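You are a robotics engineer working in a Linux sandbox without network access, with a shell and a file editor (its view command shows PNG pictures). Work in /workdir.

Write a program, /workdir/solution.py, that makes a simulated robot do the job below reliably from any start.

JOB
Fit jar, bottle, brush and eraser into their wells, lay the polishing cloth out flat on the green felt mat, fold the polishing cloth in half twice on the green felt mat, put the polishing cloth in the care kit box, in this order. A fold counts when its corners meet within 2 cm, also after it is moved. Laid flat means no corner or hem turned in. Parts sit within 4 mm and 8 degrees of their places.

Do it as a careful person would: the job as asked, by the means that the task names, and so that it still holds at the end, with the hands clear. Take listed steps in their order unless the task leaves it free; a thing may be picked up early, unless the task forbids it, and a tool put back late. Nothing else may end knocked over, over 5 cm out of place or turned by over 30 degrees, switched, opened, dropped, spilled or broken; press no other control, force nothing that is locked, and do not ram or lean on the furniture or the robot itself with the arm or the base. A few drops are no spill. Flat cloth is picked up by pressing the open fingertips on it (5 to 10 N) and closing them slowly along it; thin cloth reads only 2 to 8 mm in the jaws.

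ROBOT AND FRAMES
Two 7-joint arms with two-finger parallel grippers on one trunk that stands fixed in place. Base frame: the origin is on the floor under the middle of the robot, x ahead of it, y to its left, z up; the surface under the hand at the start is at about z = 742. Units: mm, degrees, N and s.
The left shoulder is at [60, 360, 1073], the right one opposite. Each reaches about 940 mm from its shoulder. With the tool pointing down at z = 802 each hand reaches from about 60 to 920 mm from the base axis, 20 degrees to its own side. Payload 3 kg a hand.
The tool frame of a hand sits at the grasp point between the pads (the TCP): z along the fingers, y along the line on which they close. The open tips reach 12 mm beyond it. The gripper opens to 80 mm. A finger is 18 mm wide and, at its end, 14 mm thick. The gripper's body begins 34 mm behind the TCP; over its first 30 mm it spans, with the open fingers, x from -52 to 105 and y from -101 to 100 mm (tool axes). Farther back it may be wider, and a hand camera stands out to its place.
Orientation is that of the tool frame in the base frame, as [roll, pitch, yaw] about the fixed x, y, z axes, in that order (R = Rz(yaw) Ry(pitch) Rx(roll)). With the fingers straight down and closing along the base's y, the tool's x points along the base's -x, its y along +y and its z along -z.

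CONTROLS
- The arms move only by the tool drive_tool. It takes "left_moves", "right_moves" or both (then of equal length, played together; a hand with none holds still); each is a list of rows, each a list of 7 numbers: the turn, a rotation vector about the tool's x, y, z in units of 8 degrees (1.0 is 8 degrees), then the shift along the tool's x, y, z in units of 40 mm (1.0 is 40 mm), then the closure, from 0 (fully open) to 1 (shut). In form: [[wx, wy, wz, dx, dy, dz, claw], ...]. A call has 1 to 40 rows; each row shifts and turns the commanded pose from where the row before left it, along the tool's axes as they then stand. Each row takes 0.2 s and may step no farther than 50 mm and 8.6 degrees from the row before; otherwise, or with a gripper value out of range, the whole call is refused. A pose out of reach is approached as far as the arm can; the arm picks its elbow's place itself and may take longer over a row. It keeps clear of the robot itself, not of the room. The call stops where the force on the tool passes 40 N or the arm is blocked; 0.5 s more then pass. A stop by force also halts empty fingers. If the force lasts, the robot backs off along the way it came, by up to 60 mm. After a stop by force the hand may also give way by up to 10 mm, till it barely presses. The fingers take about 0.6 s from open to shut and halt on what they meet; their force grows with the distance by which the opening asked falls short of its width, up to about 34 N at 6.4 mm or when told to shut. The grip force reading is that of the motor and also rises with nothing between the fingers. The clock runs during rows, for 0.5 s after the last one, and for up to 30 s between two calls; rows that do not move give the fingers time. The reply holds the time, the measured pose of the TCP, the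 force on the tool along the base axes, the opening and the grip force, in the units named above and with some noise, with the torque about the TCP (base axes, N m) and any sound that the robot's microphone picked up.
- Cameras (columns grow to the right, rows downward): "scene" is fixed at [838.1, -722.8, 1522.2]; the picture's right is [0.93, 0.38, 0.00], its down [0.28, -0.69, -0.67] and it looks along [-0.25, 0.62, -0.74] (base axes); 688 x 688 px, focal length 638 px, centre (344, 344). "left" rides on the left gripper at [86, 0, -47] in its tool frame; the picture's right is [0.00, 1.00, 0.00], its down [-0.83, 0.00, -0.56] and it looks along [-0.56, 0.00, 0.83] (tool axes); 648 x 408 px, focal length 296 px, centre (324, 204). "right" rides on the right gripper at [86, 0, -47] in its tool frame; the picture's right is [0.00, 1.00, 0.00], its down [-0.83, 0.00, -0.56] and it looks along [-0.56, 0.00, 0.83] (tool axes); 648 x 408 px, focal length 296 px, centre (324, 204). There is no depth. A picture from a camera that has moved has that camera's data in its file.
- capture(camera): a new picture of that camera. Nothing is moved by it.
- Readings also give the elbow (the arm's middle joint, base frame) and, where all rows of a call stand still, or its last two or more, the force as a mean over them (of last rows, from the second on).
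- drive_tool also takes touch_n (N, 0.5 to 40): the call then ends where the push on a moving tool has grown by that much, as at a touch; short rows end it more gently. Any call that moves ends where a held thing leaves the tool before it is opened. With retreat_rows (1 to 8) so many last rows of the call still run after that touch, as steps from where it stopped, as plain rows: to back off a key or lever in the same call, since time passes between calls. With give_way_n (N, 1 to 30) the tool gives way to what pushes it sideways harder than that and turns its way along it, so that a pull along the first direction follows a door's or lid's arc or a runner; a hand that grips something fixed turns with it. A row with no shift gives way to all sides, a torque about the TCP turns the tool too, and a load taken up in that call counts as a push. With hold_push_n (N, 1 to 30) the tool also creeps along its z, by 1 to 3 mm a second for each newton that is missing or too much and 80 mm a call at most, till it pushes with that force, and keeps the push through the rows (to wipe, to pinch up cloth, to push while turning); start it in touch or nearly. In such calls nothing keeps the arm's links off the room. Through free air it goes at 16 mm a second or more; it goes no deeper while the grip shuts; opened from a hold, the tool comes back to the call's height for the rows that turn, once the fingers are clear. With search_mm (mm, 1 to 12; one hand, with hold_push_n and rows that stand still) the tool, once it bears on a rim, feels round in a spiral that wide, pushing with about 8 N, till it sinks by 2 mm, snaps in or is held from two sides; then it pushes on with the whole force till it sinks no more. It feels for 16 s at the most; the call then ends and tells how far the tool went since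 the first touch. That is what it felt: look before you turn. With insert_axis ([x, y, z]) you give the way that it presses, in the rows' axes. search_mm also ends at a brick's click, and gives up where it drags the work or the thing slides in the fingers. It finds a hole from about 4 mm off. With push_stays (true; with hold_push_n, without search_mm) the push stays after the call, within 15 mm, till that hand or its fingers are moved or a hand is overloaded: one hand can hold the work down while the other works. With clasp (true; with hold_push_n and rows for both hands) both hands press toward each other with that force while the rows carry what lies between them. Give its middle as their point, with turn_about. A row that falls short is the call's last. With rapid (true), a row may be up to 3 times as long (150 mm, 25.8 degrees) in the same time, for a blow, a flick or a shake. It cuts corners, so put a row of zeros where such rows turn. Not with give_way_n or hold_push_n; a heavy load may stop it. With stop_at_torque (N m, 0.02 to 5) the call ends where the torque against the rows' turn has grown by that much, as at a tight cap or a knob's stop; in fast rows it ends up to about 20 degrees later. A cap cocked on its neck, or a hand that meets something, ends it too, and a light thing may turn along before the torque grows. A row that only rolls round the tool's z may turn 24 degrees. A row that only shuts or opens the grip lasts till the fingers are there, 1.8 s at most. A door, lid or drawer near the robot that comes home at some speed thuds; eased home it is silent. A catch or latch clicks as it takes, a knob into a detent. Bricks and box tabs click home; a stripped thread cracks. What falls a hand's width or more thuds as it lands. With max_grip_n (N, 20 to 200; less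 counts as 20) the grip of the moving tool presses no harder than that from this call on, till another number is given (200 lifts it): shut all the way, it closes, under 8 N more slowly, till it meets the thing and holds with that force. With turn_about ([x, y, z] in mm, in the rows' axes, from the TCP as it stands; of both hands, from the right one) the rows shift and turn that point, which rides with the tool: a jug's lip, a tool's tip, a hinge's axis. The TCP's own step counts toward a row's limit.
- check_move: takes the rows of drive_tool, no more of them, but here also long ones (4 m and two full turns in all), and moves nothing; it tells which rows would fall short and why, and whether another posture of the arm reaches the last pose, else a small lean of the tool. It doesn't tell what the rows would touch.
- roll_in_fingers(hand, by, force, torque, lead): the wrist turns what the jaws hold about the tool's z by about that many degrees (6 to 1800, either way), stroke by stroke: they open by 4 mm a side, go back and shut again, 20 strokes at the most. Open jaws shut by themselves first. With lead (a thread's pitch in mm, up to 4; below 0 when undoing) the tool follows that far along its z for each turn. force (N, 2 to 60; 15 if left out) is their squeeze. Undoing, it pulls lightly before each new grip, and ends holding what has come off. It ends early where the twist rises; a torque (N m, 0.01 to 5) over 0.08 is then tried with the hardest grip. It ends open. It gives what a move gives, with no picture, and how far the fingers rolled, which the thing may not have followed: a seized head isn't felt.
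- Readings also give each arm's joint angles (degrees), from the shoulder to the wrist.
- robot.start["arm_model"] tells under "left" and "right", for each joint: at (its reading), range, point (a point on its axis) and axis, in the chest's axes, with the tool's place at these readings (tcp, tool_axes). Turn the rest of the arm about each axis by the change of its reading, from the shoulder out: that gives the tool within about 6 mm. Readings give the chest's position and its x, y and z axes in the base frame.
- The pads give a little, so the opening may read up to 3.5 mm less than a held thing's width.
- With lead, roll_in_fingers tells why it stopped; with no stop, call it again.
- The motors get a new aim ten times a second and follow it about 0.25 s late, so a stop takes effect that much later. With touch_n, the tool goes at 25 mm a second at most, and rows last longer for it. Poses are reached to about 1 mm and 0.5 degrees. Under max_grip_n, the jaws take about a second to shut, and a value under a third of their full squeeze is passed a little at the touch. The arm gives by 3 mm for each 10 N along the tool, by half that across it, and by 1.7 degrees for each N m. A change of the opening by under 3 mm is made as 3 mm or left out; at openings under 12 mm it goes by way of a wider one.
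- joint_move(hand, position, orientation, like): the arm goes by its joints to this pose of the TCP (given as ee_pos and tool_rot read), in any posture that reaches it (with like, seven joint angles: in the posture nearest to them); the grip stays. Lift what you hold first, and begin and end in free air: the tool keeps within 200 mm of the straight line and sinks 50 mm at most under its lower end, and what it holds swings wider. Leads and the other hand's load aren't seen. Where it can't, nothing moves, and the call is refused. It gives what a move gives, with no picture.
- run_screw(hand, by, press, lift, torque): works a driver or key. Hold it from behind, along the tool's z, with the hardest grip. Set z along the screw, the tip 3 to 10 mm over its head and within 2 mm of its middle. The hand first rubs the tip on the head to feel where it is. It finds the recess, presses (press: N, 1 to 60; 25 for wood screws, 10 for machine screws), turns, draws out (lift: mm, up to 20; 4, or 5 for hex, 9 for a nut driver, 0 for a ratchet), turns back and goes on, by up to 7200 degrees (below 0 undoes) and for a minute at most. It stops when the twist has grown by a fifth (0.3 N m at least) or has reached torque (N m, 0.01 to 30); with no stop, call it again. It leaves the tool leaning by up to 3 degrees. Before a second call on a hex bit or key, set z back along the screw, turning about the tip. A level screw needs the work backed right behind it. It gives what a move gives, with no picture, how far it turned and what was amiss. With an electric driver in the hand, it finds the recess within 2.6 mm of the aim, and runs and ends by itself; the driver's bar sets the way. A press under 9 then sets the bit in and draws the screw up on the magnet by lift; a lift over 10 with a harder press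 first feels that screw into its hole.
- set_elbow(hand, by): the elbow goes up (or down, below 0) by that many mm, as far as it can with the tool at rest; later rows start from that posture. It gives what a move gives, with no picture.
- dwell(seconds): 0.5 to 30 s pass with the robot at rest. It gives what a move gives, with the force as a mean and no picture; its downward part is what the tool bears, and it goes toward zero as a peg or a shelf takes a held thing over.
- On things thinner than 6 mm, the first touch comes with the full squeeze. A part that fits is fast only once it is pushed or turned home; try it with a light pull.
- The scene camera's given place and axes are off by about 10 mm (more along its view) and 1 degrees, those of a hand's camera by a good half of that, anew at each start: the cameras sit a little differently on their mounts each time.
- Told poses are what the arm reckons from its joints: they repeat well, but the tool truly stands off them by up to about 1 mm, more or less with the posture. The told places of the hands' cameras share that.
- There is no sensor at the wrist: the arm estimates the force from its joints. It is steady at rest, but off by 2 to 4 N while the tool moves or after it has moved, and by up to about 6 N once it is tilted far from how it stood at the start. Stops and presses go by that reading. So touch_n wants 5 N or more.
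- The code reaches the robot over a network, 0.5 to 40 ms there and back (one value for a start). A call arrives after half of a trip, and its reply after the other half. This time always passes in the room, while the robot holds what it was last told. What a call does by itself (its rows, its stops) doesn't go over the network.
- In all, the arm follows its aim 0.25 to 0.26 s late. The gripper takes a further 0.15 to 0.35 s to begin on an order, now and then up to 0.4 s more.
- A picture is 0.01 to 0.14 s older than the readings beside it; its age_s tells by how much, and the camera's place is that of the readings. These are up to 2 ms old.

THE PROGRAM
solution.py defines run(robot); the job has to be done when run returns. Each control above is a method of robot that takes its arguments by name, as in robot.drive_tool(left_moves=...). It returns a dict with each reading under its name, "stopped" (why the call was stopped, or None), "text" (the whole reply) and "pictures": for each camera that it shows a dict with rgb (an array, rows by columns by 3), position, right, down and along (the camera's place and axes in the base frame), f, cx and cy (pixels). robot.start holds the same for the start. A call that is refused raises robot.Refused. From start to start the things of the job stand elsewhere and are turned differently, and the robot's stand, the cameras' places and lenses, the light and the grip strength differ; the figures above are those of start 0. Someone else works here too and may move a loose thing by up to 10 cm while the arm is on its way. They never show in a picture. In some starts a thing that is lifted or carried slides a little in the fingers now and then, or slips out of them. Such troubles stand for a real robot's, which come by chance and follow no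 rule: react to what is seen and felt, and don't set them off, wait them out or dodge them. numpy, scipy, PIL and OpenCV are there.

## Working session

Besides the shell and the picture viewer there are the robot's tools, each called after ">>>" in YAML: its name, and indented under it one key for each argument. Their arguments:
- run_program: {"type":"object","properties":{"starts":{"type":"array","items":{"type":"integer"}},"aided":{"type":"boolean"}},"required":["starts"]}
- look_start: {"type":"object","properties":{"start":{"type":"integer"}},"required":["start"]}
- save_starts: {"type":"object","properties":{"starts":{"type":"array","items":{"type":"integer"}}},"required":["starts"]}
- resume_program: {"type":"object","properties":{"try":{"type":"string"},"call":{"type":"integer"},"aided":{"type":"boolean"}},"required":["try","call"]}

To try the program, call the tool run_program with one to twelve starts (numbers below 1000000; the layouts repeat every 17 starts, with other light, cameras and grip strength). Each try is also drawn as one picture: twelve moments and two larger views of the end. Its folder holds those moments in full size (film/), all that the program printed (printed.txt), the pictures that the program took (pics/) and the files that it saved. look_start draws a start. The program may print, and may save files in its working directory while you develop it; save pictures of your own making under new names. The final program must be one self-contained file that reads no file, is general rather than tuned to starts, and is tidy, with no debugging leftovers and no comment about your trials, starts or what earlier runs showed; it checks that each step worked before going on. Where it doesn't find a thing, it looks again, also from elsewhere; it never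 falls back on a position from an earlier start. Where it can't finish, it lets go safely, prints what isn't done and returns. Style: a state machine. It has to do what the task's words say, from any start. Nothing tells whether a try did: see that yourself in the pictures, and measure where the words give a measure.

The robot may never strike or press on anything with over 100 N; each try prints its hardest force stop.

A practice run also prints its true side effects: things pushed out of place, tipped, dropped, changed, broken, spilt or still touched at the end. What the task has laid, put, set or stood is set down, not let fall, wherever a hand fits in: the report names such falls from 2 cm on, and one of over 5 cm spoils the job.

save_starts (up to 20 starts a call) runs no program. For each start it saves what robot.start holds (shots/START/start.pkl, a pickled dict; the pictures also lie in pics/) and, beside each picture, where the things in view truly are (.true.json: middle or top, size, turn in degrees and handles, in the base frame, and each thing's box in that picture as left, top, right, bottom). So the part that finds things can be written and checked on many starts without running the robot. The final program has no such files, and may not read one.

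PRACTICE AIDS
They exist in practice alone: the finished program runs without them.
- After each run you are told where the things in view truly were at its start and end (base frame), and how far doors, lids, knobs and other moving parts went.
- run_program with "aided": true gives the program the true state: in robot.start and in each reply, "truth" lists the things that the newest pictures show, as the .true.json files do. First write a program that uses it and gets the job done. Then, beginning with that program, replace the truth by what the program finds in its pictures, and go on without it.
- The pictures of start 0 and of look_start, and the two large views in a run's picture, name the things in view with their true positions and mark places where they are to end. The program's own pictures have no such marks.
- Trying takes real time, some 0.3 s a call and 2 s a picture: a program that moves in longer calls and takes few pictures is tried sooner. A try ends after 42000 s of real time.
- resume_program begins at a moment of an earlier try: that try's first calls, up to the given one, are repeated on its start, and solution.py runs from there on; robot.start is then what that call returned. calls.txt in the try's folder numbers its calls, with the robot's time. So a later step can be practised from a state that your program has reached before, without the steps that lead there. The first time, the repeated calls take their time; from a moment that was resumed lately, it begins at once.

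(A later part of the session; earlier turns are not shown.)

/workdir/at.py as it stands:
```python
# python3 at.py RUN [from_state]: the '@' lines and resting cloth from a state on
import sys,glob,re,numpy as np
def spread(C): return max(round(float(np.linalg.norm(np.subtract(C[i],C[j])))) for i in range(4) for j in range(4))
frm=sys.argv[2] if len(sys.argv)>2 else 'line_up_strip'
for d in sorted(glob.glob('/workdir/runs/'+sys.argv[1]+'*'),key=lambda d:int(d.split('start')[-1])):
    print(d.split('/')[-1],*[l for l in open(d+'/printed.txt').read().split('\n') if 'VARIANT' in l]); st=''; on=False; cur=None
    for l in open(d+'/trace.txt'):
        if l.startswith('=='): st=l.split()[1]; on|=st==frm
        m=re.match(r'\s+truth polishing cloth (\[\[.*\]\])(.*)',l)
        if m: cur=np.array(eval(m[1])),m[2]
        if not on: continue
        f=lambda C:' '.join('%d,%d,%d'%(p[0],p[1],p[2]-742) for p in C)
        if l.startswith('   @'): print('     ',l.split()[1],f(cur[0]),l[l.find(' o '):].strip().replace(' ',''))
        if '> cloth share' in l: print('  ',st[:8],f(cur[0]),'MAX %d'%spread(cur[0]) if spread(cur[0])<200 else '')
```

>>> run_program:
  starts: [109,110,111,112,113,114,115,116,117,118,119,120]
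  aided: true

```text
start 109: the program ran to its end; ended at 678 s after 505 calls; force stops 16, the hardest at 69 N; side effects: none; picture: runs/080_start109/film.png
truly, at the start (base frame, mm): shoe cream jar middle [579.0, 15.0, 763.0], turned 118.0 degrees; sole wash bottle middle [666.0, -116.0, 788.0], turned -130.0 degrees; polish brush middle [592.0, -187.0, 760.0], turned 101.0 degrees; suede eraser middle [764.0, -23.0, 758.0], turned 144.0 degrees; polishing cloth middle [734.0, 223.0, 753.0], its own corners [[632.0, 314.0, 744.0], [555.0, 205.0, 743.0], [839.0, 164.0, 743.0], [907.0, 257.0, 749.0]], 39% lying open; green felt mat top [710.0, -65.0, 742.0], turned 90.0 degrees; care kit box top [616.0, -370.0, 746.0], turned -90.0 degrees; care kit box middle [655.0, -370.0, 755.0], turned -90.0 degrees; number one cube middle [580.0, 490.0, 754.0], turned -96.0 degrees
truly, at the end (base frame, mm): shoe cream jar middle [757.0, -304.0, 771.0], turned 118.0 degrees; sole wash bottle middle [758.0, -362.0, 796.0], turned -130.0 degrees; polish brush middle [774.0, -427.0, 768.0], turned 90.0 degrees; suede eraser middle [735.0, -428.0, 766.0], turned 90.0 degrees; polishing cloth middle [635.0, -318.0, 761.0], its own corners [[581.0, -225.0, 743.0], [668.0, -239.0, 777.0], [648.0, -267.0, 782.0], [583.0, -228.0, 743.0]], 27% lying open; green felt mat top [710.0, -65.0, 742.0], turned 90.0 degrees; care kit box top [616.0, -370.0, 746.0], turned -90.0 degrees; number one cube middle [580.0, 490.0, 754.0], turned -96.0 degrees; dune style block middle [580.0, 580.0, 754.0], turned -90.0 degrees; harbour style block middle [642.0, 495.0, 754.0], turned -87.0 degrees; number zero cube middle [642.0, 580.0, 754.0], turned -82.0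 degrees; care kit box middle [655.0, -370.0, 755.0], turned -90.0 degrees; meadow style block middle [704.0, 580.0, 754.0], turned -88.0 degrees; sale header middle [780.0, 510.0, 781.0], turned -90.0 degrees; header rack middle [780.0, 510.0, 750.0], turned -90.0 degrees
VARIANT F 20 WAY A
smooth_cloth smooth_cloth centre_cloth fold_once fold_twice fold_twice fold_twice fold_twice fold_twice fold_twice fold_twice fold_twice fold_twice fold_twice fold_twice fold_twice fold_twice stow_cloth step off 10.347915595926281
check_all Stopped: the cloth was not found

start 110: the program ran to its end; ended at 365 s after 260 calls; force stops 0; side effects: none; picture: runs/080_start110/film.png
truly, at the start (base frame, mm): shoe cream jar middle [708.0, 9.0, 763.0], turned -91.0 degrees; sole wash bottle middle [650.0, 121.0, 788.0], turned -131.0 degrees; polish brush middle [580.0, 39.0, 760.0], turned 120.0 degrees; suede eraser middle [791.0, -45.0, 758.0], turned 76.0 degrees; polishing cloth middle [785.0, 337.0, 753.0], its own corners [[663.0, 399.0, 744.0], [617.0, 274.0, 743.0], [902.0, 307.0, 743.0], [945.0, 412.0, 750.0]], 39% lying open; green felt mat top [760.0, 35.0, 742.0], turned 90.0 degrees; care kit box top [666.0, -270.0, 746.0], turned -90.0 degrees; care kit box middle [705.0, -270.0, 755.0], turned -90.0 degrees; number one cube middle [630.0, 590.0, 754.0], turned -96.0 degrees; harbour style block middle [692.0, 595.0, 754.0], turned -87.0 degrees
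truly, at the end (base frame, mm): shoe cream jar middle [807.0, -204.0, 771.0], turned -91.0 degrees; sole wash bottle middle [807.0, -261.0, 796.0], turned -131.0 degrees; polish brush middle [823.0, -328.0, 768.0], turned 90.0 degrees; suede eraser middle [786.0, -328.0, 766.0], turned 90.0 degrees; polishing cloth middle [664.0, -276.0, 752.0], its own corners [[609.0, -200.0, 749.0], [608.0, -192.0, 754.0], [602.0, -201.0, 771.0], [606.0, -211.0, 747.0]], 27% lying open; green felt mat top [760.0, 35.0, 742.0], turned 90.0 degrees; care kit box top [666.0, -270.0, 746.0], turned -90.0 degrees; number one cube middle [630.0, 590.0, 754.0], turned -96.0 degrees; harbour style block middle [692.0, 595.0, 754.0], turned -87.0 degrees; dune style block middle [630.0, 680.0, 754.0], turned -90.0 degrees; care kit box middle [705.0, -270.0, 755.0], turned -90.0 degrees; number zero cube middle [692.0, 680.0, 754.0], turned -82.0 degrees
VARIANT F 10 WAY B
smooth_cloth smooth_cloth centre_cloth fold_once fold_twice fold_twice stow_cloth tip off 5.853956478979853 yaw -43.7811279296875
check_all

start 111: the program ran to its end; ended at 686 s after 488 calls; force stops 15, the hardest at 73 N; side effects: none; picture: runs/080_start111/film.png
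truly, at the start (base frame, mm): shoe cream jar middle [517.0, 16.0, 763.0], turned 84.0 degrees; sole wash bottle middle [618.0, -121.0, 788.0], turned 137.0 degrees; polish brush middle [494.0, -106.0, 760.0], turned -112.0 degrees; suede eraser middle [749.0, -63.0, 758.0], turned -34.0 degrees; polishing cloth middle [725.0, 167.0, 753.0], its own corners [[631.0, 264.0, 744.0], [546.0, 163.0, 743.0], [826.0, 99.0, 743.0], [900.0, 189.0, 748.0]], 39% lying open; green felt mat top [710.0, -115.0, 742.0], turned 90.0 degrees; care kit box top [616.0, -420.0, 746.0], turned -90.0 degrees; care kit box middle [655.0, -420.0, 755.0], turned -90.0 degrees; harbour style block middle [642.0, 445.0, 754.0], turned -87.0 degrees; number one cube middle [580.0, 440.0, 754.0], turned -96.0 degrees; sale header middle [780.0, 460.0, 781.0], turned -90.0 degrees; header rack middle [780.0, 460.0, 750.0], turned -90.0 degrees
truly, at the end (base frame, mm): shoe cream jar middle [758.0, -355.0, 771.0], turned 88.0 degrees; sole wash bottle middle [757.0, -413.0, 796.0], turned 137.0 degrees; polish brush middle [774.0, -478.0, 768.0], turned -89.0 degrees; suede eraser middle [736.0, -479.0, 766.0], turned -90.0 degrees; polishing cloth middle [642.0, -399.0, 760.0], its own corners [[547.0, -381.0, 750.0], [562.0, -358.0, 748.0], [548.0, -368.0, 759.0], [563.0, -383.0, 747.0]], 24% lying open; green felt mat top [710.0, -115.0, 742.0], turned 90.0 degrees; care kit box top [616.0, -420.0, 746.0], turned -90.0 degrees; number one cube middle [580.0, 440.0, 754.0], turned -96.0 degrees; harbour style block middle [642.0, 445.0, 754.0], turned -87.0 degrees; care kit box middle [655.0, -420.0, 755.0], turned -90.0 degrees
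VARIANT F 20 WAY B
smooth_cloth smooth_cloth centre_cloth fold_once fold_twice fold_twice fold_twice fold_twice fold_twice fold_twice fold_twice fold_twice fold_twice fold_twice fold_twice fold_twice stow_cloth tip off 8.51874293839984 yaw 43.91907501220703
check_all Stopped: the cloth was not found

start 112: the program ran to its end; ended at 547 s after 387 calls; force stops 1, the hardest at 69 N; side effects: none; picture: runs/080_start112/film.png
truly, at the start (base frame, mm): shoe cream jar middle [736.0, -103.0, 763.0], turned 54.0 degrees; sole wash bottle middle [649.0, -152.0, 788.0], turned -33.0 degrees; polish brush middle [583.0, -143.0, 760.0], turned -86.0 degrees; suede eraser middle [587.0, -61.0, 758.0], turned -165.0 degrees; polishing cloth middle [727.0, 243.0, 753.0], its own corners [[623.0, 332.0, 744.0], [550.0, 220.0, 743.0], [834.0, 187.0, 743.0], [899.0, 279.0, 749.0]], 39% lying open; green felt mat top [710.0, -15.0, 742.0], turned 90.0 degrees; care kit box top [616.0, -320.0, 746.0], turned -90.0 degrees; care kit box middle [655.0, -320.0, 755.0], turned -90.0 degrees; number one cube middle [580.0, 540.0, 754.0], turned -96.0 degrees; harbour style block middle [642.0, 545.0, 754.0], turned -87.0 degrees; sale header middle [780.0, 560.0, 781.0], turned -90.0 degrees; header rack middle [780.0, 560.0, 750.0], turned -90.0 degrees
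truly, at the end (base frame, mm): shoe cream jar middle [757.0, -254.0, 771.0], turned 54.0 degrees; sole wash bottle middle [757.0, -312.0, 796.0], turned -32.0 degrees; polish brush middle [773.0, -378.0, 768.0], turned -90.0 degrees; suede eraser middle [735.0, -377.0, 766.0], turned 90.0 degrees; polishing cloth middle [645.0, -324.0, 757.0], its own corners [[593.0, -322.0, 747.0], [558.0, -284.0, 747.0], [531.0, -280.0, 747.0], [599.0, -333.0, 747.0]], 30% lying open; green felt mat top [710.0, -15.0, 742.0], turned 90.0 degrees; care kit box top [616.0, -320.0, 746.0], turned -90.0 degrees; number one cube middle [580.0, 540.0, 754.0], turned -96.0 degrees; harbour style block middle [642.0, 545.0, 754.0], turned -87.0 degrees; dune style block middle [580.0, 630.0, 754.0], turned -90.0 degrees; care kit box middle [655.0, -320.0, 755.0], turned -90.0 degrees; number zero cube middle [642.0, 630.0, 754.0], turned -82.0 degrees; meadow style block middle [704.0, 630.0, 754.0], turned -88.0 degrees; sale header middle [780.0, 560.0, 781.0], turned -90.0 degrees
VARIANT F 10 WAY C
smooth_cloth smooth_cloth centre_cloth fold_once fold_twice fold_twice fold_twice fold_twice fold_twice fold_twice fold_twice fold_twice stow_cloth tip off -38.634048086365965 yaw 41.633541107177734
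check_all Stopped: the cloth was not found

start 113: the program ran to its end; ended at 87 s after 64 calls; force stops 0; side effects: none; picture: runs/080_start113/film.png
truly, at the start (base frame, mm): shoe cream jar middle [764.0, -85.0, 763.0], turned 102.0 degrees; sole wash bottle middle [612.0, 65.0, 788.0], turned -176.0 degrees; polish brush middle [702.0, -8.0, 760.0], turned -34.0 degrees; suede eraser middle [555.0, 120.0, 758.0], turned -164.0 degrees; polishing cloth middle [719.0, 317.0, 753.0], its own corners [[605.0, 392.0, 744.0], [543.0, 277.0, 743.0], [832.0, 273.0, 743.0], [885.0, 377.0, 748.0]], 39% lying open; green felt mat top [710.0, 35.0, 742.0], turned 90.0 degrees; care kit box top [616.0, -270.0, 746.0], turned -90.0 degrees; care kit box middle [655.0, -270.0, 755.0], turned -90.0 degrees; number one cube middle [580.0, 590.0, 754.0], turned -96.0 degrees; harbour style block middle [642.0, 595.0, 754.0], turned -87.0 degrees; sale header middle [780.0, 610.0, 781.0], turned -90.0 degrees
truly, at the end (base frame, mm): shoe cream jar middle [757.0, -204.0, 771.0], turned 102.0 degrees; sole wash bottle middle [713.0, -66.0, 759.0], turned 125.0 degrees; polish brush middle [702.0, -8.0, 760.0], turned -34.0 degrees; suede eraser middle [555.0, 120.0, 758.0], turned -164.0 degrees; polishing cloth middle [719.0, 317.0, 753.0], its own corners [[605.0, 392.0, 744.0], [543.0, 277.0, 743.0], [832.0, 273.0, 743.0], [885.0, 377.0, 748.0]], 39% lying open; green felt mat top [710.0, 35.0, 742.0], turned 90.0 degrees; care kit box top [616.0, -270.0, 746.0], turned -90.0 degrees; number one cube middle [580.0, 590.0, 754.0], turned -96.0 degrees; harbour style block middle [642.0, 595.0, 754.0], turned -87.0 degrees; dune style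 block middle [580.0, 680.0, 754.0], turned -90.0 degrees; care kit box middle [655.0, -270.0, 755.0], turned -90.0 degrees; number zero cube middle [642.0, 680.0, 754.0], turned -82.0 degrees
VARIANT F 20 WAY C
inspect_part Stopped: no hand can take the bottle

start 114: the program ran to its end; ended at 463 s after 324 calls; force stops 2, the hardest at 63 N; side effects: none; picture: runs/080_start114/film.png
truly, at the start (base frame, mm): shoe cream jar middle [666.0, 25.0, 763.0], turned -87.0 degrees; sole wash bottle middle [520.0, -205.0, 788.0], turned 9.0 degrees; polish brush middle [651.0, -116.0, 760.0], turned 160.0 degrees; suede eraser middle [566.0, -118.0, 758.0], turned -175.0 degrees; polishing cloth middle [714.0, 209.0, 753.0], its own corners [[621.0, 310.0, 744.0], [534.0, 209.0, 743.0], [813.0, 140.0, 743.0], [890.0, 227.0, 749.0]], 39% lying open; green felt mat top [710.0, -65.0, 742.0], turned 90.0 degrees; care kit box top [616.0, -370.0, 746.0], turned -90.0 degrees; care kit box middle [655.0, -370.0, 755.0], turned -90.0 degrees; number one cube middle [580.0, 490.0, 754.0], turned -96.0 degrees; harbour style block middle [642.0, 495.0, 754.0], turned -87.0 degrees; sale header middle [780.0, 510.0, 781.0], turned -90.0 degrees
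truly, at the end (base frame, mm): shoe cream jar middle [758.0, -304.0, 771.0], turned -88.0 degrees; sole wash bottle middle [758.0, -363.0, 796.0], turned 9.0 degrees; polish brush middle [773.0, -427.0, 768.0], turned -90.0 degrees; suede eraser middle [734.0, -428.0, 766.0], turned 90.0 degrees; polishing cloth middle [626.0, -303.0, 761.0], its own corners [[560.0, -207.0, 743.0], [642.0, -206.0, 754.0], [604.0, -297.0, 757.0], [547.0, -223.0, 743.0]], 27% lying open; green felt mat top [710.0, -65.0, 742.0], turned 90.0 degrees; care kit box top [616.0, -370.0, 746.0], turned -90.0 degrees; number one cube middle [580.0, 490.0, 754.0], turned -96.0 degrees; dune style block middle [580.0, 580.0, 754.0], turned -90.0 degrees; harbour style block middle [642.0, 495.0, 754.0], turned -87.0 degrees; number zero cube middle [642.0, 580.0, 754.0], turned -82.0 degrees; care kit box middle [655.0, -370.0, 755.0], turned -90.0 degrees; meadow style block middle [704.0, 580.0, 754.0], turned -88.0 degrees; sale header middle [780.0, 510.0, 781.0], turned -90.0 degrees; header rack middle [780.0, 510.0, 750.0], turned -90.0 degrees
VARIANT F 10 WAY A
smooth_cloth smooth_cloth centre_cloth fold_once fold_twice fold_twice fold_twice fold_twice fold_twice stow_cloth step off 7.397901715347643
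check_all

start 115: the program ran to its end; ended at 475 s after 355 calls; force stops 0; side effects: none; picture: runs/080_start115/film.png
truly, at the start (base frame, mm): shoe cream jar middle [706.0, 69.0, 763.0], turned 170.0 degrees; sole wash bottle middle [784.0, -78.0, 788.0], turned -11.0 degrees; polish brush middle [726.0, -147.0, 760.0], turned -179.0 degrees; suede eraser middle [636.0, 81.0, 758.0], turned 128.0 degrees; polishing cloth middle [753.0, 277.0, 753.0], its own corners [[628.0, 332.0, 744.0], [587.0, 206.0, 743.0], [872.0, 253.0, 743.0], [907.0, 364.0, 749.0]], 39% lying open; green felt mat top [760.0, -15.0, 742.0], turned 90.0 degrees; care kit box top [666.0, -320.0, 746.0], turned -90.0 degrees; care kit box middle [705.0, -320.0, 755.0], turned -90.0 degrees; number one cube middle [630.0, 540.0, 754.0], turned -96.0 degrees; harbour style block middle [692.0, 545.0, 754.0], turned -87.0 degrees
truly, at the end (base frame, mm): shoe cream jar middle [808.0, -254.0, 771.0], turned 171.0 degrees; sole wash bottle middle [808.0, -311.0, 796.0], turned -11.0 degrees; polish brush middle [823.0, -378.0, 768.0], turned -90.0 degrees; suede eraser middle [785.0, -378.0, 766.0], turned 90.0 degrees; polishing cloth middle [668.0, -306.0, 757.0], its own corners [[719.0, -250.0, 747.0], [754.0, -263.0, 748.0], [734.0, -233.0, 747.0], [646.0, -215.0, 786.0]], 26% lying open; green felt mat top [760.0, -15.0, 742.0], turned 90.0 degrees; care kit box top [666.0, -320.0, 746.0], turned -90.0 degrees; care kit box middle [705.0, -320.0, 755.0], turned -90.0 degrees
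VARIANT F 20 WAY A
smooth_cloth smooth_cloth centre_cloth fold_once fold_twice fold_twice fold_twice fold_twice fold_twice fold_twice fold_twice fold_twice stow_cloth step off 2.150524545504936
check_all

start 116: the program ran to its end; ended at 470 s after 342 calls; force stops 0; side effects: none; picture: runs/080_start116/film.png
truly, at the start (base frame, mm): shoe cream jar middle [715.0, -63.0, 763.0], turned 164.0 degrees; sole wash bottle middle [607.0, -32.0, 788.0], turned -163.0 degrees; polish brush middle [508.0, -129.0, 760.0], turned 117.0 degrees; suede eraser middle [784.0, -143.0, 758.0], turned -77.0 degrees; polishing cloth middle [694.0, 143.0, 753.0], its own corners [[587.0, 227.0, 744.0], [517.0, 114.0, 743.0], [805.0, 92.0, 743.0], [864.0, 192.0, 750.0]], 39% lying open; green felt mat top [710.0, -115.0, 742.0], turned 90.0 degrees; care kit box top [616.0, -420.0, 746.0], turned -90.0 degrees; care kit box middle [655.0, -420.0, 755.0], turned -90.0 degrees; number one cube middle [580.0, 440.0, 754.0], turned -96.0 degrees; harbour style block middle [642.0, 445.0, 754.0], turned -87.0 degrees
truly, at the end (base frame, mm): shoe cream jar middle [791.0, -400.0, 771.0], turned 161.0 degrees; sole wash bottle middle [785.0, -459.0, 796.0], turned 161.0 degrees; polish brush middle [795.0, -525.0, 768.0], turned 86.0 degrees; suede eraser middle [756.0, -522.0, 766.0], turned -95.0 degrees; polishing cloth middle [662.0, -457.0, 757.0], its own corners [[605.0, -381.0, 747.0], [604.0, -375.0, 749.0], [577.0, -377.0, 747.0], [571.0, -460.0, 748.0]], 30% lying open; green felt mat top [710.0, -115.0, 742.0], turned 90.0 degrees; care kit box top [644.0, -454.0, 746.0], turned -95.0 degrees; number one cube middle [580.0, 440.0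, 754.0], turned -96.0 degrees; dune style block middle [580.0, 530.0, 754.0], turned -90.0 degrees; harbour style block middle [642.0, 445.0, 754.0], turned -87.0 degrees; number zero cube middle [642.0, 530.0, 754.0], turned -82.0 degrees; care kit box middle [682.0, -457.0, 755.0], turned -95.0 degrees; meadow style block middle [704.0, 530.0, 754.0], turned -88.0 degrees; sale header middle [780.0, 460.0, 781.0], turned -90.0 degrees; header rack middle [780.0, 460.0, 750.0], turned -90.0 degrees
VARIANT F 10 WAY B
inspect_part stand_part inspect_part smooth_cloth smooth_cloth centre_cloth fold_once fold_twice fold_twice stow_cloth tip off 6.806116556893926 yaw 43.46839141845703
check_all Stopped: the cloth was not found

start 117: the program ran to its end; ended at 502 s after 369 calls; force stops 6, the hardest at 66 N; side effects: none; picture: runs/080_start117/film.png
truly, at the start (base frame, mm): shoe cream jar middle [718.0, -70.0, 763.0], turned -51.0 degrees; sole wash bottle middle [577.0, 77.0, 788.0], turned -21.0 degrees; polish brush middle [578.0, -12.0, 760.0], turned -5.0 degrees; suede eraser middle [709.0, 53.0, 758.0], turned -177.0 degrees; polishing cloth middle [725.0, 266.0, 753.0], its own corners [[624.0, 358.0, 744.0], [546.0, 250.0, 743.0], [830.0, 207.0, 743.0], [899.0, 296.0, 750.0]], 39% lying open; green felt mat top [710.0, 35.0, 742.0], turned 90.0 degrees; care kit box top [616.0, -270.0, 746.0], turned -90.0 degrees; care kit box middle [655.0, -270.0, 755.0], turned -90.0 degrees; number one cube middle [580.0, 590.0, 754.0], turned -96.0 degrees; harbour style block middle [642.0, 595.0, 754.0], turned -87.0 degrees; sale header middle [780.0, 610.0, 781.0], turned -90.0 degrees; dune style block middle [580.0, 680.0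, 754.0], turned -90.0 degrees; header rack middle [780.0, 610.0, 750.0], turned -90.0 degrees; number zero cube middle [642.0, 680.0, 754.0], turned -82.0 degrees; meadow style block middle [704.0, 680.0, 754.0], turned -88.0 degrees
truly, at the end (base frame, mm): shoe cream jar middle [758.0, -204.0, 771.0], turned -51.0 degrees; sole wash bottle middle [756.0, -262.0, 796.0], turned -21.0 degrees; polish brush middle [772.0, -328.0, 768.0], turned 90.0 degrees; suede eraser middle [734.0, -328.0, 766.0], turned -90.0 degrees; polishing cloth middle [629.0, -274.0, 755.0], its own corners [[563.0, -203.0, 747.0], [559.0, -199.0, 753.0], [545.0, -202.0, 765.0], [559.0, -252.0, 747.0]], 28% lying open; green felt mat top [710.0, 35.0, 742.0], turned 90.0 degrees; care kit box top [616.0, -270.0, 746.0], turned -90.0 degrees; number one cube middle [580.0, 590.0, 754.0], turned -96.0 degrees; harbour style block middle [642.0, 595.0, 754.0], turned -87.0 degrees; dune style block middle [580.0, 680.0, 754.0], turned -90.0 degrees; care kit box middle [655.0, -270.0, 755.0], turned -90.0 degrees; number zero cube middle [642.0, 680.0, 754.0], turned -82.0 degrees
VARIANT F 20 WAY B
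inspect_part smooth_cloth smooth_cloth centre_cloth fold_once fold_twice fold_twice fold_twice fold_twice fold_twice fold_twice fold_twice stow_cloth tip off 8.319450872832704 yaw -45.0
check_all

start 118: the program ran to its end; ended at 435 s after 312 calls; force stops 0; side effects: none; picture: runs/080_start118/film.png
truly, at the start (base frame, mm): shoe cream jar middle [576.0, -161.0, 763.0], turned -24.0 degrees; sole wash bottle middle [564.0, -26.0, 788.0], turned 89.0 degrees; polish brush middle [755.0, -20.0, 760.0], turned 97.0 degrees; suede eraser middle [730.0, -126.0, 758.0], turned -45.0 degrees; polishing cloth middle [741.0, 130.0, 753.0], its own corners [[636.0, 217.0, 744.0], [563.0, 106.0, 743.0], [849.0, 75.0, 743.0], [914.0, 169.0, 750.0]], 39% lying open; green felt mat top [710.0, -65.0, 742.0], turned 90.0 degrees; care kit box top [616.0, -370.0, 746.0], turned -90.0 degrees; care kit box middle [655.0, -370.0, 755.0], turned -90.0 degrees; number one cube middle [580.0, 490.0, 754.0], turned -96.0 degrees; harbour style block middle [642.0, 495.0, 754.0], turned -87.0 degrees; sale header middle [780.0, 510.0, 781.0], turned -90.0 degrees; header rack middle [780.0, 510.0, 750.0], turned -90.0 degrees; dune style block middle [580.0, 580.0, 754.0], turned -90.0 degrees; number zero cube middle [642.0, 580.0, 754.0], turned -82.0 degrees
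truly, at the end (base frame, mm): shoe cream jar middle [757.0, -304.0, 771.0], turned -24.0 degrees; sole wash bottle middle [756.0, -361.0, 796.0], turned 89.0 degrees; polish brush middle [773.0, -427.0, 768.0], turned 90.0 degrees; suede eraser middle [735.0, -428.0, 766.0], turned -90.0 degrees; polishing cloth middle [607.0, -42.0, 758.0], its own corners [[589.0, -55.0, 743.0], [710.0, -42.0, 743.0], [634.0, 57.0, 746.0], [629.0, 63.0, 743.0]], 28% lying open; green felt mat top [710.0, -65.0, 742.0], turned 90.0 degrees; care kit box top [616.0, -370.0, 746.0], turned -90.0 degrees; number one cube middle [580.0, 490.0, 754.0], turned -96.0 degrees; dune style block middle [580.0, 580.0, 754.0], turned -90.0 degrees; harbour style block middle [642.0, 495.0, 754.0], turned -87.0 degrees; number zero cube middle [642.0, 580.0, 754.0], turned -82.0 degrees; care kit box middle [655.0, -370.0, 755.0], turned -90.0 degrees; meadow style block middle [704.0, 580.0, 754.0], turned -88.0 degrees; sale header middle [780.0, 510.0, 781.0], turned -90.0 degrees; header rack middle [780.0, 510.0, 750.0], turned -90.0 degrees
VARIANT F 10 WAY C
smooth_cloth smooth_cloth smooth_cloth smooth_cloth smooth_cloth smooth_cloth smooth_cloth centre_cloth fold_once fold_twice fold_twice fold_twice Stopped: the second fold is not neat

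start 119: the program ran to its end; ended at 523 s after 375 calls; force stops 8, the hardest at 100 N; side effects: none; picture: runs/080_start119/film.png
truly, at the start (base frame, mm): shoe cream jar middle [779.0, 175.0, 763.0], turned 117.0 degrees; sole wash bottle middle [700.0, -106.0, 788.0], turned -44.0 degrees; polish brush middle [730.0, 13.0, 760.0], turned -164.0 degrees; suede eraser middle [550.0, 39.0, 758.0], turned -73.0 degrees; polishing cloth middle [722.0, 337.0, 753.0], its own corners [[606.0, 411.0, 744.0], [550.0, 291.0, 743.0], [836.0, 297.0, 743.0], [887.0, 400.0, 749.0]], 40% lying open; green felt mat top [710.0, 35.0, 742.0], turned 90.0 degrees; care kit box top [616.0, -270.0, 746.0], turned -90.0 degrees; care kit box middle [655.0, -270.0, 755.0], turned -90.0 degrees; number one cube middle [580.0, 590.0, 754.0], turned -96.0 degrees
truly, at the end (base frame, mm): shoe cream jar middle [758.0, -204.0, 771.0], turned 134.0 degrees; sole wash bottle middle [758.0, -262.0, 796.0], turned -44.0 degrees; polish brush middle [773.0, -328.0, 768.0], turned -90.0 degrees; suede eraser middle [735.0, -327.0, 766.0], turned -90.0 degrees; polishing cloth middle [636.0, -290.0, 760.0], its own corners [[556.0, -336.0, 749.0], [564.0, -201.0, 747.0], [555.0, -233.0, 774.0], [564.0, -310.0, 747.0]], 26% lying open; green felt mat top [710.0, 35.0, 742.0], turned 90.0 degrees; care kit box top [616.0, -270.0, 746.0], turned -90.0 degrees; care kit box middle [655.0, -270.0, 755.0], turned -90.0 degrees
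VARIANT F 20 WAY C
stand_part inspect_part smooth_cloth smooth_cloth centre_cloth fold_once fold_twice fold_twice fold_twice fold_twice fold_twice fold_twice stow_cloth tip off -38.292953015953344 yaw 41.22771453857422
check_all Stopped: the cloth was not found

start 120: the program ran to its end; ended at 388 s after 278 calls; force stops 0; side effects: none; picture: runs/080_start120/film.png
truly, at the start (base frame, mm): shoe cream jar middle [771.0, 137.0, 763.0], turned 8.0 degrees; sole wash bottle middle [644.0, 92.0, 788.0], turned 176.0 degrees; polish brush middle [727.0, -63.0, 760.0], turned -42.0 degrees; suede eraser middle [636.0, -26.0, 758.0], turned 113.0 degrees; polishing cloth middle [732.0, 289.0, 753.0], its own corners [[635.0, 385.0, 744.0], [553.0, 282.0, 743.0], [834.0, 224.0, 743.0], [907.0, 314.0, 749.0]], 39% lying open; green felt mat top [710.0, 35.0, 742.0], turned 90.0 degrees; care kit box top [616.0, -270.0, 746.0], turned -90.0 degrees; care kit box middle [655.0, -270.0, 755.0], turned -90.0 degrees; number one cube middle [580.0, 590.0, 754.0], turned -96.0 degrees; harbour style block middle [642.0, 595.0, 754.0], turned -87.0 degrees
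truly, at the end (base frame, mm): shoe cream jar middle [757.0, -204.0, 771.0], turned -11.0 degrees; sole wash bottle middle [757.0, -261.0, 796.0], turned 176.0 degrees; polish brush middle [774.0, -327.0, 768.0], turned -90.0 degrees; suede eraser middle [736.0, -328.0, 766.0], turned 90.0 degrees; polishing cloth middle [597.0, 17.0, 747.0], its own corners [[683.0, 66.0, 745.0], [683.0, 78.0, 748.0], [650.0, 112.0, 743.0], [679.0, 68.0, 743.0]], 30% lying open; green felt mat top [710.0, 35.0, 742.0], turned 90.0 degrees; care kit box top [616.0, -270.0, 746.0], turned -90.0 degrees; number one cube middle [580.0, 590.0, 754.0], turned -96.0 degrees; harbour style block middle [642.0, 595.0, 754.0], turned -87.0 degrees; dune style block middle [580.0, 680.0, 754.0], turned -90.0 degrees; care kit box middle [655.0, -270.0, 755.0], turned -90.0 degrees; number zero cube middle [642.0, 680.0, 754.0], turned -82.0 degrees
VARIANT F 10 WAY A
stand_part inspect_part smooth_cloth smooth_cloth centre_cloth fold_once fold_twice fold_twice fold_twice fold_twice Stopped: the second fold is not neat
```

```bash
cd /workdir && python3 at.py 080 fold_twice 2>&1 | cut -c1-170 | head -330
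```

```text
080_start109 VARIANT F 20 WAY A
   fold_twi 410,122,-1 674,48,3 669,53,3 404,128,0 
   fold_twi 386,81,-1 656,67,2 650,71,3 380,86,-1 
   fold_twi 384,77,-1 646,73,3 640,77,3 378,82,-1 
   fold_twi 380,72,-1 640,75,3 634,79,3 374,77,-1 
      gathered 377,65,-1 637,80,3 626,87,3 368,67,-1 o[24.1,20.6][512,61,759]
      shut 378,65,-1 635,74,3 620,83,3 369,65,-1 o[2.5,6.1][507,61,760]
   fold_twi 376,64,-1 646,73,3 637,80,3 367,64,0 
      gathered 374,52,-1 641,71,3 621,86,1 365,37,-1 o[19.3,19.9][512,54,758]
      shut 373,43,-1 641,71,3 616,88,1 368,27,-1 o[2.7,5.2][508,53,760]
   fold_twi 369,48,-1 647,73,3 637,85,3 357,35,-1 
   fold_twi 355,68,-1 656,66,2 648,79,3 343,55,-1 
   fold_twi 365,85,-1 665,63,2 658,76,3 352,73,-1 
      gathered 380,81,-1 656,56,2 652,72,3 371,69,-1 o[22.3,21.2][508,59,759]
      shut 376,77,-1 656,56,3 643,79,1 373,69,1 o[2.7,6.1][506,59,767]
   fold_twi 371,79,-1 669,56,3 658,79,1 357,65,-1 
   fold_twi 362,81,-1 663,60,3 651,82,1 348,67,-1 
      gathered 384,87,-1 655,51,3 644,76,1 372,74,-1 o[19.1,22.5][504,60,759]
      shut 380,80,-1 654,52,3 642,77,1 373,67,0 o[2.9,5.7][503,59,760]
   fold_twi 361,75,-1 647,65,1 648,86,1 351,65,-1 
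      gathered 374,76,-1 636,73,1 632,96,1 363,62,-1 o[21.6,22.3][505,61,758]
      shut 373,71,-1 638,73,1 634,96,1 367,59,0 o[2.9,5.0][501,61,762]
   fold_twi 364,69,-1 656,73,1 653,97,1 354,58,-1 
   fold_twi 362,78,-1 650,58,1 652,81,1 350,68,-1 
      gathered 380,81,-1 649,52,3 639,85,1 368,69,-1 o[21.8,21.4][506,60,758]
      shut 379,75,-1 650,52,3 638,87,1 372,62,-1 o[3.1,3.8][503,60,760]
      hanging 770,75,17 790,75,28 826,95,41 759,69,15 o[3.1][767,71,907]
   fold_twi 657,71,4 648,74,6 635,105,2 655,66,1 MAX 44
   stow_clo 605,56,3 597,59,5 583,92,1 602,52,1 MAX 44
      gathered 605,56,3 599,55,7 579,87,5 602,52,1 o[21.8][510,11,758]
      shut 607,56,3 602,55,7 574,81,5 604,52,1 o[2.3][511,9,759]
      hanging 606,57,3 601,56,7 547,62,40 603,52,1 o[2.3][510,9,851]
      over 562,-223,1 661,-233,22 659,-291,41 564,-227,1 o[2.3][640,-355,851]
      landing 570,-223,1 666,-243,40 644,-288,27 571,-226,1 o[2.3][605,-354,796]
      laid 570,-223,1 667,-244,41 648,-277,38 571,-226,1 o[2.3][605,-354,770]
      loosed 570,-223,1 663,-242,40 647,-277,37 571,-226,1 o[16.4][605,-354,769]
      spread 581,-225,1 668,-238,34 647,-266,39 583,-228,1 o[56.9][605,-354,763]
080_start110 VARIANT F 10 WAY B
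   fold_twi 439,130,-1 720,79,3 718,82,4 435,135,2 
   fold_twi 413,98,-1 708,95,3 705,98,3 408,102,2 
      gathered 421,99,-1 697,99,3 692,102,3 416,99,1 o[22.4,21.3][558,85,758]
      shut 430,107,-1 694,88,3 688,93,3 426,109,1 o[3.5,9.7][558,85,760]
      hanging 832,91,15 860,83,17 865,91,27 820,88,14 o[3.5][823,82,904]
   fold_twi 715,86,3 720,82,6 714,91,7 705,86,1 MAX 16
   stow_clo 559,33,3 557,39,6 556,27,6 565,26,1 MAX 16
      shut 550,33,10 547,35,28 548,27,33 551,26,5 o[4.3][550,28,758]
      hanging 655,31,198 654,34,216 656,26,220 654,25,193 o[4.1][656,27,945]
      over 750,-347,198 752,-344,216 746,-353,220 745,-351,193 o[4.1][747,-351,945]
      landing 663,-259,77 660,-253,95 654,-260,99 659,-265,73 o[3.8][659,-263,825]
      laid 626,-221,20 626,-219,38 620,-227,42 621,-226,15 o[4.1][622,-226,767]
      loosed 624,-214,22 627,-210,39 616,-222,45 617,-222,15 o[15.9][622,-226,765]
      spread 613,-205,10 612,-197,21 602,-207,27 607,-212,7 o[48.9][609,-213,761]
   check_al 609,-200,7 608,-192,12 602,-201,29 606,-211,5 MAX 26
080_start111 VARIANT F 20 WAY B
   fold_twi 411,115,-1 670,52,2 664,56,3 407,122,0 
   fold_twi 382,76,-1 646,71,2 639,74,3 377,82,0 
      gathered 376,59,-1 632,76,2 623,82,3 370,57,0 o[20.6,21.7][514,62,758]
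      shut 385,61,-1 634,74,2 626,80,3 380,61,0 o[2.4,2.8][513,61,762]
   fold_twi 374,65,-1 645,75,2 643,77,3 368,65,0 
      gathered 399,74,-1 630,79,2 627,82,3 392,69,0 o[21.3,22.0][508,55,758]
      shut 397,73,-1 631,81,2 620,87,3 390,68,0 o[2.4,3.8][508,55,761]
   fold_twi 390,73,-1 649,82,2 638,88,3 381,67,0 
   fold_twi 382,78,-1 643,77,2 632,84,3 372,72,0 
      gathered 385,76,-1 630,77,2 617,86,2 376,69,0 o[21.3,21.0][512,60,758]
      shut 384,68,-1 633,78,2 621,87,2 376,61,0 o[2.4,4.9][509,60,760]
   fold_twi 380,72,-1 650,81,2 639,89,3 371,64,0 
   fold_twi 373,78,-1 648,76,2 637,84,3 364,71,0 
      gathered 372,70,-1 635,73,2 621,86,2 365,61,0 o[21.7,21.3][510,59,758]
      shut 371,69,-1 638,66,2 624,80,2 363,60,0 o[2.4,6.6][507,59,763]
   fold_twi 365,62,-1 653,69,2 641,82,2 358,52,0 
   fold_twi 358,61,-1 654,68,2 643,81,2 351,50,0 
      gathered 373,60,-1 642,63,2 630,78,2 365,46,-1 o[21.7,21.7][506,56,759]
      shut 372,54,-1 638,68,2 619,86,1 367,37,-1 o[15.0,3.8][503,55,760]
   fold_twi 365,62,-1 656,65,2 641,83,1 357,46,-1 
      gathered 377,64,-1 642,63,2 625,84,1 371,42,0 o[21.3,21.3][508,57,758]
      shut 375,63,-1 642,66,2 623,88,1 372,40,1 o[14.3,3.1][505,57,759]
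   fold_twi 369,66,-1 656,68,2 640,89,1 362,46,0 
   fold_twi 356,68,-1 662,57,2 647,80,1 349,48,0 
      gathered 374,73,-1 648,53,2 634,78,1 367,54,0 o[21.3,21.3][505,60,757]
      shut 372,65,-1 637,61,2 626,83,1 372,44,0 o[3.1,3.5][500,58,761]
      hanging 767,73,12 786,70,14 792,80,24 755,61,18 o[3.1][766,72,908]
   fold_twi 661,63,3 667,57,5 657,76,3 651,51,1 MAX 26
   stow_clo 515,16,3 515,24,5 508,2,2 530,17,1 MAX 27
      shut 499,17,6 491,17,21 498,-9,24 497,20,0 o[8.8][501,2,758]
      hanging 474,19,3 470,26,5 606,-3,213 491,19,1 o[1.8][606,0,946]
      over 552,-384,7 574,-390,36 694,-504,211 569,-385,5 o[1.8][697,-502,944]
      landing 552,-384,7 568,-380,28 603,-413,91 569,-385,5 o[1.8][608,-413,824]
      laid 549,-384,7 570,-355,7 569,-379,32 565,-385,4 o[2.4][573,-376,767]
      loosed 548,-383,7 564,-360,7 561,-381,26 564,-384,5 o[16.1][573,-375,767]
      spread 547,-380,6 568,-356,6 554,-367,17 564,-382,4 o[47.9][559,-362,761]
080_start112 VARIANT F 10 WAY C
   fold_twi 393,105,-1 671,58,3 665,62,3 387,111,0 
   fold_twi 382,84,-1 656,69,3 650,72,3 376,89,0 
   fold_twi 375,72,-1 648,73,3 642,76,3 369,77,0 
      gathered 371,57,-1 633,80,2 626,84,3 370,58,1 o[20.2,22.1][511,61,759]
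      shut 376,54,-1 635,76,3 624,83,3 374,54,0 o[2.5,5.0][509,61,760]
   fold_twi 366,51,-1 649,76,3 640,82,3 363,49,1 
   fold_twi 347,41,-1 650,72,2 643,78,3 344,38,1 
   fold_twi 356,70,-1 661,68,2 656,75,3 352,67,1 
      gathered 372,82,-1 645,70,2 640,76,3 369,78,1 o[22.7,22.1][507,58,759]
      shut 375,79,-1 654,53,3 642,67,2 372,73,0 o[2.5,7.3][506,58,760]
   fold_twi 362,70,-1 663,49,2 662,62,4 359,64,1 
   fold_twi 354,74,-1 659,69,2 657,82,4 351,69,1 
      gathered 368,78,-1 642,67,2 641,81,4 365,71,0 o[21.3,22.1][508,64,758]
      shut 374,72,-1 641,66,1 642,79,2 368,63,0 o[8.4,3.9][504,63,760]
      hanging 784,72,14 797,68,11 802,79,25 771,66,14 o[5.9][774,70,906]
   fold_twi 663,65,3 673,66,6 659,81,5 659,58,1 MAX 23
   stow_clo 468,-1,-1 460,5,3 461,-20,-1 476,2,-1 MAX 27
      gathered 490,1,-2 480,8,1 477,-16,1 494,3,-1 o[22.1][508,6,758]
      shut 489,-1,2 482,6,6 484,-8,5 494,1,1 o[3.1][511,4,760]
      hanging 488,-14,3 594,20,161 588,-3,176 498,-13,1 o[3.1][621,3,945]
      over 582,-305,7 694,-364,164 669,-376,184 588,-320,5 o[3.1][697,-401,945]
      landing 582,-306,7 621,-291,32 588,-301,46 588,-321,5 o[3.1][609,-312,825]
      laid 581,-308,5 554,-262,5 551,-262,6 588,-321,5 o[3.1][580,-284,765]
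      loosed 582,-309,5 551,-265,8 549,-258,10 588,-321,5 o[16.2][580,-284,765]
      spread 595,-322,5 558,-284,5 538,-281,5 601,-333,5 o[57.4][580,-283,763]
080_start113 VARIANT F 20 WAY C
080_start114 VARIANT F 10 WAY A
   fold_twi 383,98,-1 667,56,2 666,59,3 382,105,2 
   fold_twi 370,74,-1 657,66,2 655,69,3 369,81,2 
   fold_twi 370,72,-1 653,70,2 651,72,3 368,79,2 
      gathered 370,67,-1 635,81,2 631,83,3 388,75,0 o[22.6,22.0][511,61,759]
      shut 372,68,-1 636,76,2 631,78,3 394,77,-1 o[15.2,2.2][512,61,759]
   fold_twi 373,71,-1 650,74,2 648,77,3 394,79,-1 
   fold_twi 363,69,-1 655,70,2 654,73,3 383,77,-1 
      gathered 371,64,-1 638,73,2 635,74,3 380,66,0 o[21.1,20.8][509,54,758]
      shut 376,57,-1 639,74,2 637,75,3 382,57,1 o[5.0,3.4][510,55,760]
      hanging 794,61,11 796,61,10 799,67,16 784,65,13 o[5.0][776,59,906]
   fold_twi 671,59,3 674,60,5 671,66,6 663,65,1 MAX 13
   stow_clo 599,65,3 603,65,5 599,72,6 592,71,1 MAX 13
      gathered 601,65,3 605,65,5 583,74,15 594,71,1 o[20.5][507,18,758]
      shut 603,65,3 607,65,5 582,72,11 597,71,1 o[2.2][506,18,758]
      hanging 605,64,3 609,64,5 529,75,22 598,71,1 o[2.2][507,17,849]
      over 551,-206,1 630,-196,1 617,-298,37 537,-226,1 o[2.2][641,-355,850]
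      landing 552,-206,1 633,-200,4 604,-296,16 538,-223,1 o[2.2][605,-355,795]
      laid 552,-206,1 631,-203,11 602,-297,28 539,-223,1 o[2.2][606,-355,769]
      loosed 552,-206,1 632,-204,11 594,-298,28 539,-223,1 o[16.1][606,-354,768]
      spread 560,-208,1 635,-209,13 604,-300,24 547,-223,1 o[57.4][606,-354,764]
   check_al 560,-207,1 642,-206,12 604,-297,15 547,-223,1 MAX 101
080_start115 VARIANT F 20 WAY A
   fold_twi 450,109,-1 720,53,3 715,58,4 445,116,0 
   fold_twi 441,90,-1 704,68,3 697,73,3 437,97,0 
   fold_twi 434,78,-1 694,72,3 687,76,4 430,84,0 
      gathered 430,65,-1 682,73,3 674,79,3 433,65,1 o[22.3,23.2][565,62,758]
      shut 427,62,-1 678,73,4 654,95,1 432,61,1 o[2.2,4.9][562,63,759]
   fold_twi 416,67,-1 697,69,2 685,86,1 422,66,1 
   fold_twi 413,67,-1 698,68,2 687,84,1 419,66,1 
   fold_twi 411,67,-1 699,66,2 688,83,1 416,67,1 
   fold_twi 410,68,-1 700,66,2 688,82,1 415,68,1 
   fold_twi 415,75,-1 700,66,2 688,82,1 421,75,1 
      gathered 437,82,-1 699,54,3 689,71,1 440,82,1 o[21.2,22.3][556,64,758]
      shut 432,74,-1 698,54,2 687,72,1 455,77,0 o[3.4,7.4][552,63,760]
      hanging 839,75,16 855,73,24 856,90,34 773,32,58 o[3.4][818,72,906]
   fold_twi 711,67,2 709,63,4 700,79,3 645,53,2 MAX 67
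   stow_clo 640,71,2 639,66,4 631,83,2 576,60,1 MAX 65
      gathered 638,68,2 634,60,6 617,85,1 578,59,1 o[22.3][553,18,758]
      shut 633,72,2 627,67,5 599,91,1 579,59,1 o[4.9][553,17,760]
      hanging 563,56,2 566,58,18 559,88,46 579,50,2 o[5.0][553,16,849]
      over 688,-256,7 707,-261,20 700,-233,46 642,-215,44 o[5.0][690,-304,849]
      landing 684,-252,7 713,-254,5 684,-231,5 642,-216,44 o[5.0][656,-304,795]
      laid 686,-253,6 721,-256,5 704,-235,7 643,-215,44 o[5.0][657,-304,772]
      loosed 687,-252,6 723,-255,5 704,-234,5 643,-215,44 o[16.2][657,-304,773]
      spread 719,-251,5 753,-262,7 732,-233,5 646,-214,44 o[56.9][656,-305,766]
   check_al 719,-250,5 754,-263,6 734,-233,5 646,-215,44 MAX 124
080_start116 VARIANT F 10 WAY B
   fold_twi 400,118,-1 674,47,2 667,55,3 392,123,-1 
   fold_twi 367,72,-1 663,62,2 656,68,3 359,75,-1 
      gathered 373,61,-1 644,66,2 636,71,3 366,51,-1 o[23.8,20.6][509,52,758]
      shut 382,71,-1 644,67,2 627,86,1 376,65,0 o[6.1,5.8][512,53,760]
      hanging 788,54,14 799,55,14 797,70,31 778,49,13 o[6.1][777,44,905]
   fold_twi 666,60,3 672,61,6 659,76,5 663,55,1 MAX 22
   stow_clo 514,16,4 509,19,6 507,-2,5 520,18,1 MAX 24
      shut 502,16,9 500,13,23 498,-4,33 489,20,1 o[3.2][501,-2,758]
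      hanging 605,15,195 606,13,209 606,-5,220 479,17,-1 o[2.9][606,-3,945]
      over 732,-530,194 730,-531,209 717,-543,219 576,-459,5 o[2.9][718,-542,944]
      landing 652,-436,76 647,-435,89 632,-443,99 575,-459,7 o[2.9][638,-446,824]
      laid 616,-396,20 615,-396,31 602,-407,41 571,-460,7 o[2.9][604,-406,766]
      loosed 605,-383,5 612,-385,25 598,-403,47 571,-460,8 o[16.0][604,-406,766]
      spread 605,-382,5 604,-377,9 577,-380,10 571,-460,7 o[48.3][593,-392,760]
080_start117 VARIANT F 20 WAY B
   fold_twi 408,144,-1 674,77,2 668,82,3 402,149,0 
   fold_twi 387,116,-1 651,100,2 644,104,3 381,120,0 
   fold_twi 379,102,-1 644,104,2 636,107,3 372,106,-1 
      gathered 374,84,-1 627,106,2 621,110,3 373,77,1 o[21.0,22.5][512,90,758]
      shut 375,76,-1 627,106,2 619,110,3 377,68,1 o[2.5,4.8][508,89,759]
   fold_twi 371,78,-1 638,109,1 636,111,3 369,71,1 
   fold_twi 359,89,-1 640,108,1 639,110,3 354,84,0 
   fold_twi 353,88,-1 649,100,1 648,103,3 348,82,0 
   fold_twi 356,100,-1 657,99,1 658,102,3 351,95,1 
      gathered 368,99,-1 641,97,1 646,98,3 366,96,1 o[22.2,23.0][508,84,758]
      shut 371,80,-1 640,94,1 641,94,3 370,73,1 o[6.2,4.0][502,82,761]
      hanging 785,101,13 789,102,13 807,107,18 768,95,13 o[5.5][771,89,906]
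   fold_twi 663,100,3 664,100,5 660,111,7 657,94,1 MAX 18
   stow_clo 514,40,3 513,41,5 508,29,6 522,40,1 MAX 18
      shut 500,41,12 499,37,22 498,26,32 492,41,1 o[3.5][500,29,757]
      hanging 605,40,200 606,36,209 607,25,220 494,17,5 o[3.2][606,28,945]
      over 705,-342,199 702,-345,208 694,-354,219 573,-262,7 o[3.2][696,-351,944]
      landing 617,-255,79 612,-256,88 601,-262,99 572,-264,9 o[3.2][607,-263,825]
      laid 580,-217,22 576,-220,31 568,-229,42 560,-254,6 o[3.2][571,-226,767]
      loosed 574,-214,21 571,-216,32 564,-224,46 560,-254,5 o[16.2][571,-226,766]
      spread 566,-205,5 561,-201,12 549,-204,25 559,-252,5 o[48.0][557,-213,760]
   check_al 563,-203,5 559,-199,11 545,-202,23 559,-252,5 MAX 55
080_start118 VARIANT F 10 WAY C
   fold_twi 403,109,-1 661,64,3 667,64,5 411,121,1 
   fold_twi 380,76,-1 636,71,3 641,72,5 386,88,0 
   fold_twi 376,70,-1 630,73,3 635,74,5 382,82,0 
      gathered 381,63,-1 630,74,6 612,87,2 387,71,-1 o[21.1,21.5][510,62,756]
      shut 390,67,-1 635,71,6 616,82,2 401,73,-1 o[3.0,2.6][510,62,760]
      hanging 636,-44,1 721,-20,5 785,42,31 748,61,47 o[3.0][775,56,905]
   fold_twi 589,-55,1 710,-42,1 634,57,4 629,63,1 MAX 133
080_start119 VARIANT F 20 WAY C
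   fold_twi 407,151,-1 670,83,2 665,86,3 402,157,0 
   fold_twi 380,108,-1 652,98,2 647,99,3 375,113,-1 
   fold_twi 378,105,-1 647,102,2 642,103,3 373,110,-1 
      gathered 371,85,-1 643,97,2 634,101,3 366,81,0 o[20.5,22.2][514,92,758]
      shut 370,82,-1 643,96,3 628,103,3 366,78,0 o[2.6,6.2][512,90,760]
   fold_twi 366,81,-1 650,93,2 644,95,3 362,78,1 
   fold_twi 348,86,-1 653,100,2 649,104,3 344,82,1 
   fold_twi 354,103,-1 660,101,2 656,105,3 350,100,1 
      gathered 370,112,-1 643,116,2 638,119,3 367,107,0 o[21.8,21.8][508,88,758]
      shut 376,114,-1 639,124,3 621,139,1 372,106,0 o[3.2,3.5][506,88,764]
      hanging 772,103,27 784,134,22 796,125,43 756,94,27 o[3.2][770,88,910]
   fold_twi 645,102,2 654,134,2 628,127,3 640,94,1 MAX 42
   stow_clo 490,50,2 460,36,0 481,16,3 499,50,1 MAX 41
      gathered 505,51,1 476,45,-1 504,30,33 505,52,0 o[23.0][513,36,757]
      shut 511,51,2 485,37,0 507,28,41 510,53,1 o[3.2][510,35,758]
      hanging 507,22,2 601,38,170 620,28,228 518,22,1 o[3.2][621,35,945]
      over 557,-337,7 684,-335,170 691,-354,226 563,-308,7 o[3.0][697,-351,944]
      landing 555,-334,8 609,-255,43 597,-260,105 562,-308,6 o[3.0][609,-262,825]
      laid 554,-333,8 566,-210,5 575,-237,48 561,-307,5 o[3.0][580,-233,765]
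      loosed 554,-333,8 564,-204,5 567,-236,50 561,-307,5 o[16.2][580,-233,765]
      spread 556,-336,8 564,-201,5 566,-238,34 564,-309,5 o[57.3][581,-233,761]
080_start120 VARIANT F 10 WAY A
   fold_twi 399,137,-1 672,81,2 664,87,3 389,143,-1 
   fold_twi 380,108,-1 659,96,2 650,101,3 369,111,0 
   fold_twi 379,106,-1 655,100,2 646,104,3 368,109,0 
   fold_twi 378,105,-1 649,103,2 640,107,3 368,108,0 
      gathered 381,101,-1 634,103,2 626,108,3 389,105,0 o[22.0,21.8][508,90,758]
      shut 378,93,-1 633,108,3 621,115,3 383,96,0 o[3.8,3.4][509,90,760]
      hanging 789,71,4 793,80,6 799,104,37 779,73,4 o[2.9][774,86,904]
   fold_twi 683,66,3 683,78,6 650,112,1 679,68,1 MAX 57
```

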